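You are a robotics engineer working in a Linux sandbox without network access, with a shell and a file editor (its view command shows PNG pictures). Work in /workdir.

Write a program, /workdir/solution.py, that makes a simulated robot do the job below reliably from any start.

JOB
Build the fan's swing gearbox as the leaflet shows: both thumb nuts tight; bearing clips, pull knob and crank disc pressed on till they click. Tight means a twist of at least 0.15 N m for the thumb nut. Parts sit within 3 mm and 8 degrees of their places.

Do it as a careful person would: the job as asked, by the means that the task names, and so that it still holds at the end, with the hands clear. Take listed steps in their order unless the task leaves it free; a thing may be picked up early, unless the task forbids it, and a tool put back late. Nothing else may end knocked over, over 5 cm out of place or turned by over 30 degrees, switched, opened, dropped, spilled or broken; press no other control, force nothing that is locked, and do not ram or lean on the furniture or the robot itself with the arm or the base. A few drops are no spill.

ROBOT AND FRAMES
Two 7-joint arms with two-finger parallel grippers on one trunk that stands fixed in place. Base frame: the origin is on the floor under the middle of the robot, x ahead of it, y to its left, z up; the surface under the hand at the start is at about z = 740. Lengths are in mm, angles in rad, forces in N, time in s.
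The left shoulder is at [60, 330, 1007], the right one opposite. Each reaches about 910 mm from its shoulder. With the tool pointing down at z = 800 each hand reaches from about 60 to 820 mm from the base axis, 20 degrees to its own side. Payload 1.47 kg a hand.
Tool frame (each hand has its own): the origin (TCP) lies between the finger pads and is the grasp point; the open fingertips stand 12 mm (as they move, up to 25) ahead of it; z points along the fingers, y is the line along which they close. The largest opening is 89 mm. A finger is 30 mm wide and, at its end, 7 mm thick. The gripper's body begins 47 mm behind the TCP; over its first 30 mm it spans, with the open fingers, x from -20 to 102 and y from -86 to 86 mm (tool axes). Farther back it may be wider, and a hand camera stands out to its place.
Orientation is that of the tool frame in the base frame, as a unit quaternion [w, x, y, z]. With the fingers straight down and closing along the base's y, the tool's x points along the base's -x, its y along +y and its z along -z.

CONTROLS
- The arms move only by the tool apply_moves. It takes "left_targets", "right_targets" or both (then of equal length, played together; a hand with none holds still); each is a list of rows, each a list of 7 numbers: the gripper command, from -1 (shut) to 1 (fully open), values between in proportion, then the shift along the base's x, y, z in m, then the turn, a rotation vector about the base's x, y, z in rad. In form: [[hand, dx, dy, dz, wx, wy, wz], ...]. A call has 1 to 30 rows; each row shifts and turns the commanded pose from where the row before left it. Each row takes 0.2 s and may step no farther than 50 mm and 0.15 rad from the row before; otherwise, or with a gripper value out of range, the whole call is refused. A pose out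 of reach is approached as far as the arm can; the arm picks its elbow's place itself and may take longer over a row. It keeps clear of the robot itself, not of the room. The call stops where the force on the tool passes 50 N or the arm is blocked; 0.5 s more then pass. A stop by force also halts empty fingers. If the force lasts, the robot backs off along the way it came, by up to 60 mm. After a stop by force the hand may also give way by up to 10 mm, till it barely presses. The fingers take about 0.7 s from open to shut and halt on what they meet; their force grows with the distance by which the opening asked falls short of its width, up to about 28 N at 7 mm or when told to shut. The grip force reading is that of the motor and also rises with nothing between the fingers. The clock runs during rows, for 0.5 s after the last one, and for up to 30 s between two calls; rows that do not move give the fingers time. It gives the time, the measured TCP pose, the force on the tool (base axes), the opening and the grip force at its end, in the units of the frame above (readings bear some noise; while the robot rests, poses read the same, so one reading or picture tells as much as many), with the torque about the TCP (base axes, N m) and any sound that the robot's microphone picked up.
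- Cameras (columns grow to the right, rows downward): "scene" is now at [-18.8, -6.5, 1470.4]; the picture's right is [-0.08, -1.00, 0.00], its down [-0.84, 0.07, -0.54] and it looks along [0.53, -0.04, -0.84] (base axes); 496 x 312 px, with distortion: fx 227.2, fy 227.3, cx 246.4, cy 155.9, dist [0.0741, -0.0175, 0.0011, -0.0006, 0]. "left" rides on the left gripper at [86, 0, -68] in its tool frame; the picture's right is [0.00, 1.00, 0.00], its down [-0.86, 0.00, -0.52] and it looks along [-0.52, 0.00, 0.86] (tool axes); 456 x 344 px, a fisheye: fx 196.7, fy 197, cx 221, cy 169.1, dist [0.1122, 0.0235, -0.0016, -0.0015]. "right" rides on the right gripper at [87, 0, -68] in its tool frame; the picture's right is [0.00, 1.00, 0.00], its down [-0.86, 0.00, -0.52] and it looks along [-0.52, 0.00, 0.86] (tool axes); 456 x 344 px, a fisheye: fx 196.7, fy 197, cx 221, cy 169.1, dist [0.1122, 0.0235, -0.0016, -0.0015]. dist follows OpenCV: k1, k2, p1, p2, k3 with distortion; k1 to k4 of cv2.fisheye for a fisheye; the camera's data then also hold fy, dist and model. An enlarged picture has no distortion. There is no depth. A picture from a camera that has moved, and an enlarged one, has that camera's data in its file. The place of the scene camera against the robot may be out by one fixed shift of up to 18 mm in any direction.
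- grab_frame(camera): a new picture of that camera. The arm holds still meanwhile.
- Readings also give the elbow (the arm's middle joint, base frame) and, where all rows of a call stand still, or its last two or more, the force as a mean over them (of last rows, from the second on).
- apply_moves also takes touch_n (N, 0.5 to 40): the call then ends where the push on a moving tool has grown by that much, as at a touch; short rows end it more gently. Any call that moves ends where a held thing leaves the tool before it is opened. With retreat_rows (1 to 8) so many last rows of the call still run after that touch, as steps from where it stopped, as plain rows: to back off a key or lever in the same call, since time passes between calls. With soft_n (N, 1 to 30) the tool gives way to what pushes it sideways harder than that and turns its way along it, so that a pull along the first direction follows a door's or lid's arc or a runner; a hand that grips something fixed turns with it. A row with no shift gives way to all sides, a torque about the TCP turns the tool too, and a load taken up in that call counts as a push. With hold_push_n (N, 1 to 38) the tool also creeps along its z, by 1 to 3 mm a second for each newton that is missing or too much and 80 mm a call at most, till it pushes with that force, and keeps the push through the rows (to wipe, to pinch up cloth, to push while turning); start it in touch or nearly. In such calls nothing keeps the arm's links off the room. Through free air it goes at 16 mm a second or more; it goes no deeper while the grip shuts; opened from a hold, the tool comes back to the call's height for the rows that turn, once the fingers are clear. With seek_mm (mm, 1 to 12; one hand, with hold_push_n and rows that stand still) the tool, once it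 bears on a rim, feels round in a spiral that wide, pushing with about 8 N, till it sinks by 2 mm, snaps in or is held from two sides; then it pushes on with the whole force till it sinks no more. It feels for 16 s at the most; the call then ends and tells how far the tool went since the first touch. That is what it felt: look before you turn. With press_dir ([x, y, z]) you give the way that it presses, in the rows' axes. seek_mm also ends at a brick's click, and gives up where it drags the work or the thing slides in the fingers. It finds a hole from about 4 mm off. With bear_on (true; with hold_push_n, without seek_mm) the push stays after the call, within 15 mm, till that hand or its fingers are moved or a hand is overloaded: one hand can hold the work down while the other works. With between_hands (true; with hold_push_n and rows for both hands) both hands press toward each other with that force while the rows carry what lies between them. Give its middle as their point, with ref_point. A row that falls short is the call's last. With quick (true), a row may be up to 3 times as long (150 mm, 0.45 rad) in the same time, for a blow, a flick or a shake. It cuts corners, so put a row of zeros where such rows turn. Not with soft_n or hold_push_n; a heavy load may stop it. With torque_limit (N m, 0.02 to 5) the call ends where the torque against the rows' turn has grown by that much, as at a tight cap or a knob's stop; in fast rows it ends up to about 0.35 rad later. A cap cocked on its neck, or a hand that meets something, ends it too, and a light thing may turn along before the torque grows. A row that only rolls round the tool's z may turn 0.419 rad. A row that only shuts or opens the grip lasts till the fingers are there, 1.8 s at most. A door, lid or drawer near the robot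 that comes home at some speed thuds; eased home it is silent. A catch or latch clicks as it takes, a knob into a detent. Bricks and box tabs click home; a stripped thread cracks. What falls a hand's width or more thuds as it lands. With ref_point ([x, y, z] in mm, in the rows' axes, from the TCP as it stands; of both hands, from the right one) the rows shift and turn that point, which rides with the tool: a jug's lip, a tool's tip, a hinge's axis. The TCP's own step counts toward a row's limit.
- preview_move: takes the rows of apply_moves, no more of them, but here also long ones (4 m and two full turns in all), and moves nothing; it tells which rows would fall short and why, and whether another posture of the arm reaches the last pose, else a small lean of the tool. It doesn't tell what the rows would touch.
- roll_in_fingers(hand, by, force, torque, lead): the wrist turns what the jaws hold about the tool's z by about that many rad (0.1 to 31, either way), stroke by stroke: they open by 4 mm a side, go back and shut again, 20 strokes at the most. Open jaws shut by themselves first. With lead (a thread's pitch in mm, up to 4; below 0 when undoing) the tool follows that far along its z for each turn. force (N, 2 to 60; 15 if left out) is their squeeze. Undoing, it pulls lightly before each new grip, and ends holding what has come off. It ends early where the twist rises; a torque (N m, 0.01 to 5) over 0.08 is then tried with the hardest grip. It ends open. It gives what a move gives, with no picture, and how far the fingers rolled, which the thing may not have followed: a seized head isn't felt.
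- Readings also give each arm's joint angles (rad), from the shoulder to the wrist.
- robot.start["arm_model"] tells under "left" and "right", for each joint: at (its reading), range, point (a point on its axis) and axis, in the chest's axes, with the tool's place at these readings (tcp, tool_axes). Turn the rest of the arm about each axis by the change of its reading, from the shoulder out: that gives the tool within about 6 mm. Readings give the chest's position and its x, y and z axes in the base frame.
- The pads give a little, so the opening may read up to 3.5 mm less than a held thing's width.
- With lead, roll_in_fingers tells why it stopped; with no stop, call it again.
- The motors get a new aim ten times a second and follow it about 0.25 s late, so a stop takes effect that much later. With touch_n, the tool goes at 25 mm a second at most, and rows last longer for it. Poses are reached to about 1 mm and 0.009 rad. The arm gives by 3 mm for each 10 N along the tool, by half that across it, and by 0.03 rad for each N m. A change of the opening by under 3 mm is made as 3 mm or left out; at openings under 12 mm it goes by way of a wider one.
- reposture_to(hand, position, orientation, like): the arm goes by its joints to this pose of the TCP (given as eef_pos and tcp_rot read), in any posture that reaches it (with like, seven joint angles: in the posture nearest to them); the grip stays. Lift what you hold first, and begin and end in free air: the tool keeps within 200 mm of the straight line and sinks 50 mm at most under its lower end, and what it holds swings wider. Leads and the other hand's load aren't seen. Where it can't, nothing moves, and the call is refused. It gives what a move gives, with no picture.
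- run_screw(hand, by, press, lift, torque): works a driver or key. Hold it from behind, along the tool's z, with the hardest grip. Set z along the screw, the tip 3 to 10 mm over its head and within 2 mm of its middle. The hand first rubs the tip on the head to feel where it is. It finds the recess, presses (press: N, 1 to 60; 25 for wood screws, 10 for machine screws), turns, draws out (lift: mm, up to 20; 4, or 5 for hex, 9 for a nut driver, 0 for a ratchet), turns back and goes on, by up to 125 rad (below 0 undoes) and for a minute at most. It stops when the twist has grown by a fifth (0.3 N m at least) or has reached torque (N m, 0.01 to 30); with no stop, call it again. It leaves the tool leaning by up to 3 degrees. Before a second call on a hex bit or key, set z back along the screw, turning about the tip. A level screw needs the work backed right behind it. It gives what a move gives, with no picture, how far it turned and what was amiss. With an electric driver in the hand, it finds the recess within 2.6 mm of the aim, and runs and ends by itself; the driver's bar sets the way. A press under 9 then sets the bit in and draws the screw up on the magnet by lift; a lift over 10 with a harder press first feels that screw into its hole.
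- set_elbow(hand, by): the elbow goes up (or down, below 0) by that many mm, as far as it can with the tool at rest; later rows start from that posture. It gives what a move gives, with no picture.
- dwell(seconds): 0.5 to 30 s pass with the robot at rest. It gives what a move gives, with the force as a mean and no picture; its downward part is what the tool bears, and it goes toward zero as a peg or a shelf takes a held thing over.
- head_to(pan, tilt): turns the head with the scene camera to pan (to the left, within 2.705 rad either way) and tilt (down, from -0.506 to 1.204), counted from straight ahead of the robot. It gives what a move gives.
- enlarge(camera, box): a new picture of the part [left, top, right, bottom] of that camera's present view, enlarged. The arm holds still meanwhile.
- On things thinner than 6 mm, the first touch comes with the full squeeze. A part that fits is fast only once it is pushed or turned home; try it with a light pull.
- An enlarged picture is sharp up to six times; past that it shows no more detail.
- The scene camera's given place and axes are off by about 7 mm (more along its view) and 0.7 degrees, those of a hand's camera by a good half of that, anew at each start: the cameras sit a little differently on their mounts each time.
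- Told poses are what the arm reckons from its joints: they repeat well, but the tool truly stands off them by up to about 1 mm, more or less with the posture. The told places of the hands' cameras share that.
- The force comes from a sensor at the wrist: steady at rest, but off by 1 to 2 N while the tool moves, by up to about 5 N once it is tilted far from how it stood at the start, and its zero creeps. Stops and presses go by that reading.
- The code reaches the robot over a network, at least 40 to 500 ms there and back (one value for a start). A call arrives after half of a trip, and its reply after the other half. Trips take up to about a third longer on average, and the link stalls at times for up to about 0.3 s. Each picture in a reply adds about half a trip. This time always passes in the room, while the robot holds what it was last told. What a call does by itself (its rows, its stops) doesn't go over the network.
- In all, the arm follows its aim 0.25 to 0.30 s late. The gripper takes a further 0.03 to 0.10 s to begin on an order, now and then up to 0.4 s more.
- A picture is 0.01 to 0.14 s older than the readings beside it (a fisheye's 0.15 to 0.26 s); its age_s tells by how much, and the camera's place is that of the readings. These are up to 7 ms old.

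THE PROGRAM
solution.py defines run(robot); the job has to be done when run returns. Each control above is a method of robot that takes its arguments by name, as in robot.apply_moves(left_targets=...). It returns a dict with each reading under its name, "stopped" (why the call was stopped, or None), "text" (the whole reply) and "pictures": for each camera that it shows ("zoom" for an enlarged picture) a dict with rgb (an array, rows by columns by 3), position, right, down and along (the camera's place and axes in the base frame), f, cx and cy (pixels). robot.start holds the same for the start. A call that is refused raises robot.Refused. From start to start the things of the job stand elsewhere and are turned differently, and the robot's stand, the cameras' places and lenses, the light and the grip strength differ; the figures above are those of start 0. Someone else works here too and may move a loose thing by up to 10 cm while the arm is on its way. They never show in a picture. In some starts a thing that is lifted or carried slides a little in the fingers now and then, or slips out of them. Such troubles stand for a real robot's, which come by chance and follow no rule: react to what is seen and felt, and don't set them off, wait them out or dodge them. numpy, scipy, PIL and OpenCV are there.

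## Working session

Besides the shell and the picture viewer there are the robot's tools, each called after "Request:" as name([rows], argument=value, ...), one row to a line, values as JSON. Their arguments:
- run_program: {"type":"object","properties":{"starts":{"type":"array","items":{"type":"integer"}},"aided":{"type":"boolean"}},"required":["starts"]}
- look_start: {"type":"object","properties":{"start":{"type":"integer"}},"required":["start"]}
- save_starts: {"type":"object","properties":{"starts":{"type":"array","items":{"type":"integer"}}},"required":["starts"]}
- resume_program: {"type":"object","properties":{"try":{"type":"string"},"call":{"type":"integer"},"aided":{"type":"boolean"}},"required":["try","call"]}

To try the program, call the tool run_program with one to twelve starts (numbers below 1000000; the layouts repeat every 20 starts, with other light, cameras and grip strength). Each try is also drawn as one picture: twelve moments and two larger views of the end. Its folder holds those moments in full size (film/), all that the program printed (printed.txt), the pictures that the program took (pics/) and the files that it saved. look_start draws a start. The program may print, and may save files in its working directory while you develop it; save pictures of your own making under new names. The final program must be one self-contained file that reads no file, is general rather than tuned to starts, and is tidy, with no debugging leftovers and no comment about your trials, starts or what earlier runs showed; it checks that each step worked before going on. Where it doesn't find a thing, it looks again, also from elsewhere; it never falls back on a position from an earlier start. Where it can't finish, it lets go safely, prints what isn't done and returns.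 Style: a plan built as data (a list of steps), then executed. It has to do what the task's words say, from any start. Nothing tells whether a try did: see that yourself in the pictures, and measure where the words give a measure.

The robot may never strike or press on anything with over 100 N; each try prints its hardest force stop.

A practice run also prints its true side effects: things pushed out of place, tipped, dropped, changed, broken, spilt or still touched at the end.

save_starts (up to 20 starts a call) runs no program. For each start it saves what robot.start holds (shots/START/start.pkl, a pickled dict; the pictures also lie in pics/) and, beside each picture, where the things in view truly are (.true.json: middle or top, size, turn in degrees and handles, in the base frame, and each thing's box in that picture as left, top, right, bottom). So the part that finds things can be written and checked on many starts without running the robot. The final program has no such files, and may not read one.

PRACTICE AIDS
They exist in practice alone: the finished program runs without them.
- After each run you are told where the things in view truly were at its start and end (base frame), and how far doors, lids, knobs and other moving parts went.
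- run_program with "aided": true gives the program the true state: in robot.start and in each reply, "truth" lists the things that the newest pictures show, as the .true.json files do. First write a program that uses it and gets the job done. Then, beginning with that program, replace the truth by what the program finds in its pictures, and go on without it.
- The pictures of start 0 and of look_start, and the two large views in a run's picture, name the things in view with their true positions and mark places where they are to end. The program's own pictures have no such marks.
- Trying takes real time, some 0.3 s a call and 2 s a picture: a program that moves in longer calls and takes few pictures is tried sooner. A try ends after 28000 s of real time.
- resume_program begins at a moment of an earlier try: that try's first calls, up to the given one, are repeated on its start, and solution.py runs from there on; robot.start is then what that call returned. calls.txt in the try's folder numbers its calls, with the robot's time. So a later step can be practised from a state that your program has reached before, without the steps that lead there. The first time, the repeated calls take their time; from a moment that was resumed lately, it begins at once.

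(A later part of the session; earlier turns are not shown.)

View /workdir/pics/m.png

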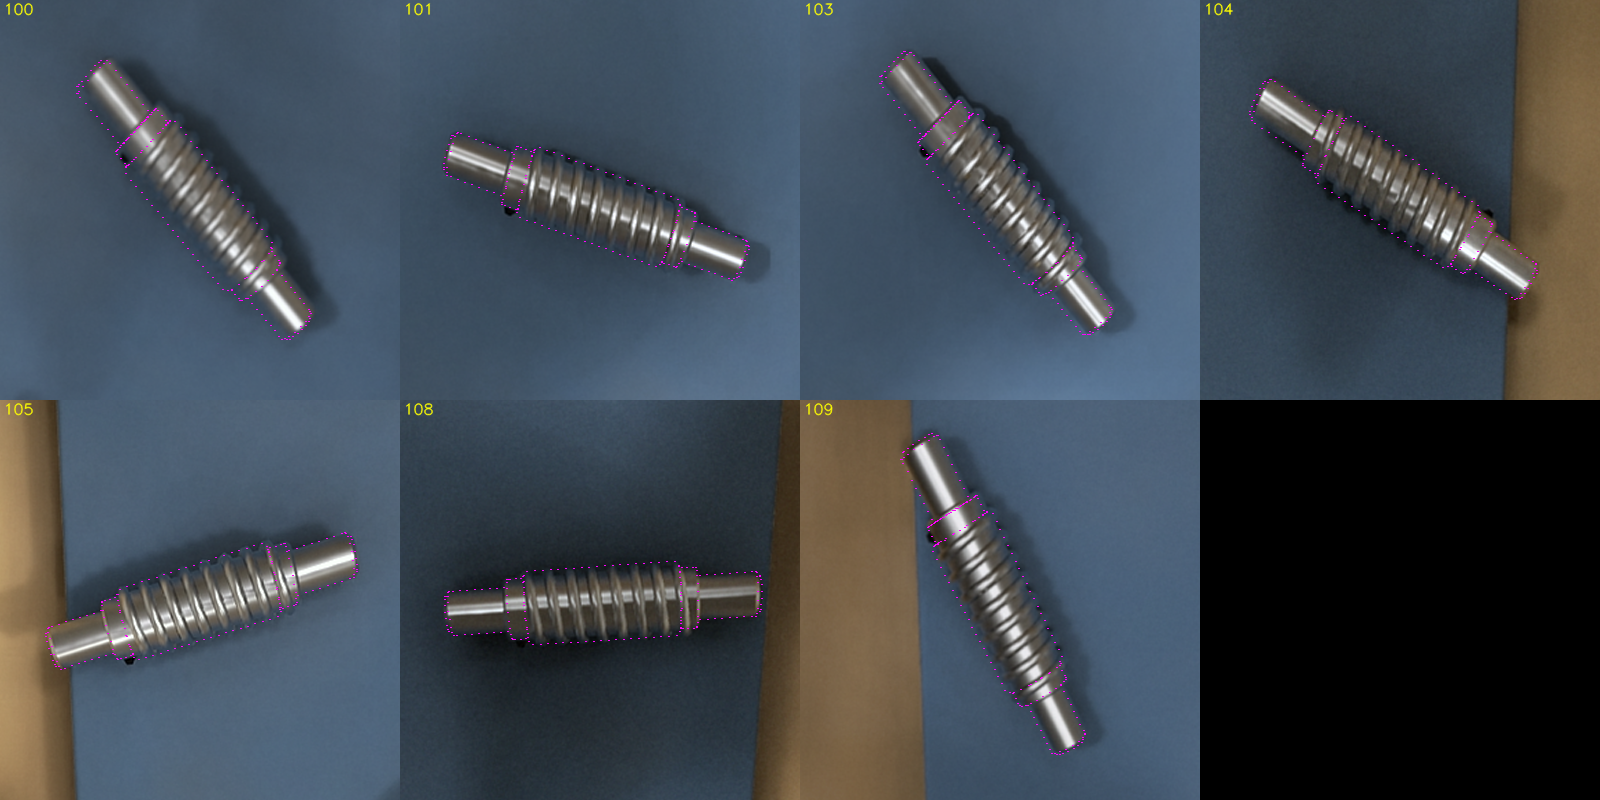

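```bash
cd /workdir; ls pics | head -50; ls runs/002_start0 runs/003_start0 runs/004_start0 | head -60; ls runs/003_start0/pics | head -40
```

```text
all.png
f34.png
f37.png
f40.png
f43.png
f46.png
f49.png
f55.png
f58.png
f61.png
f64.png
f67.png
f70.png
leaf0.png
leaf1.png
m.png
m1.png
m2.png
m3.png
runs/002_start0:
pics

runs/003_start0:
calls.txt
film
film.png
pics
printed.txt
solution.py

runs/004_start0:
calls.txt
film
film.png
log.pkl
pics
printed.txt
solution.py
000_left.json
000_left.png
000_right.json
000_right.png
000_scene.json
000_scene.png
001_zoom.json
001_zoom.png
002_zoom.json
002_zoom.png
003_zoom.json
003_zoom.png
004_zoom.json
004_zoom.png
005_zoom.json
005_zoom.png
```

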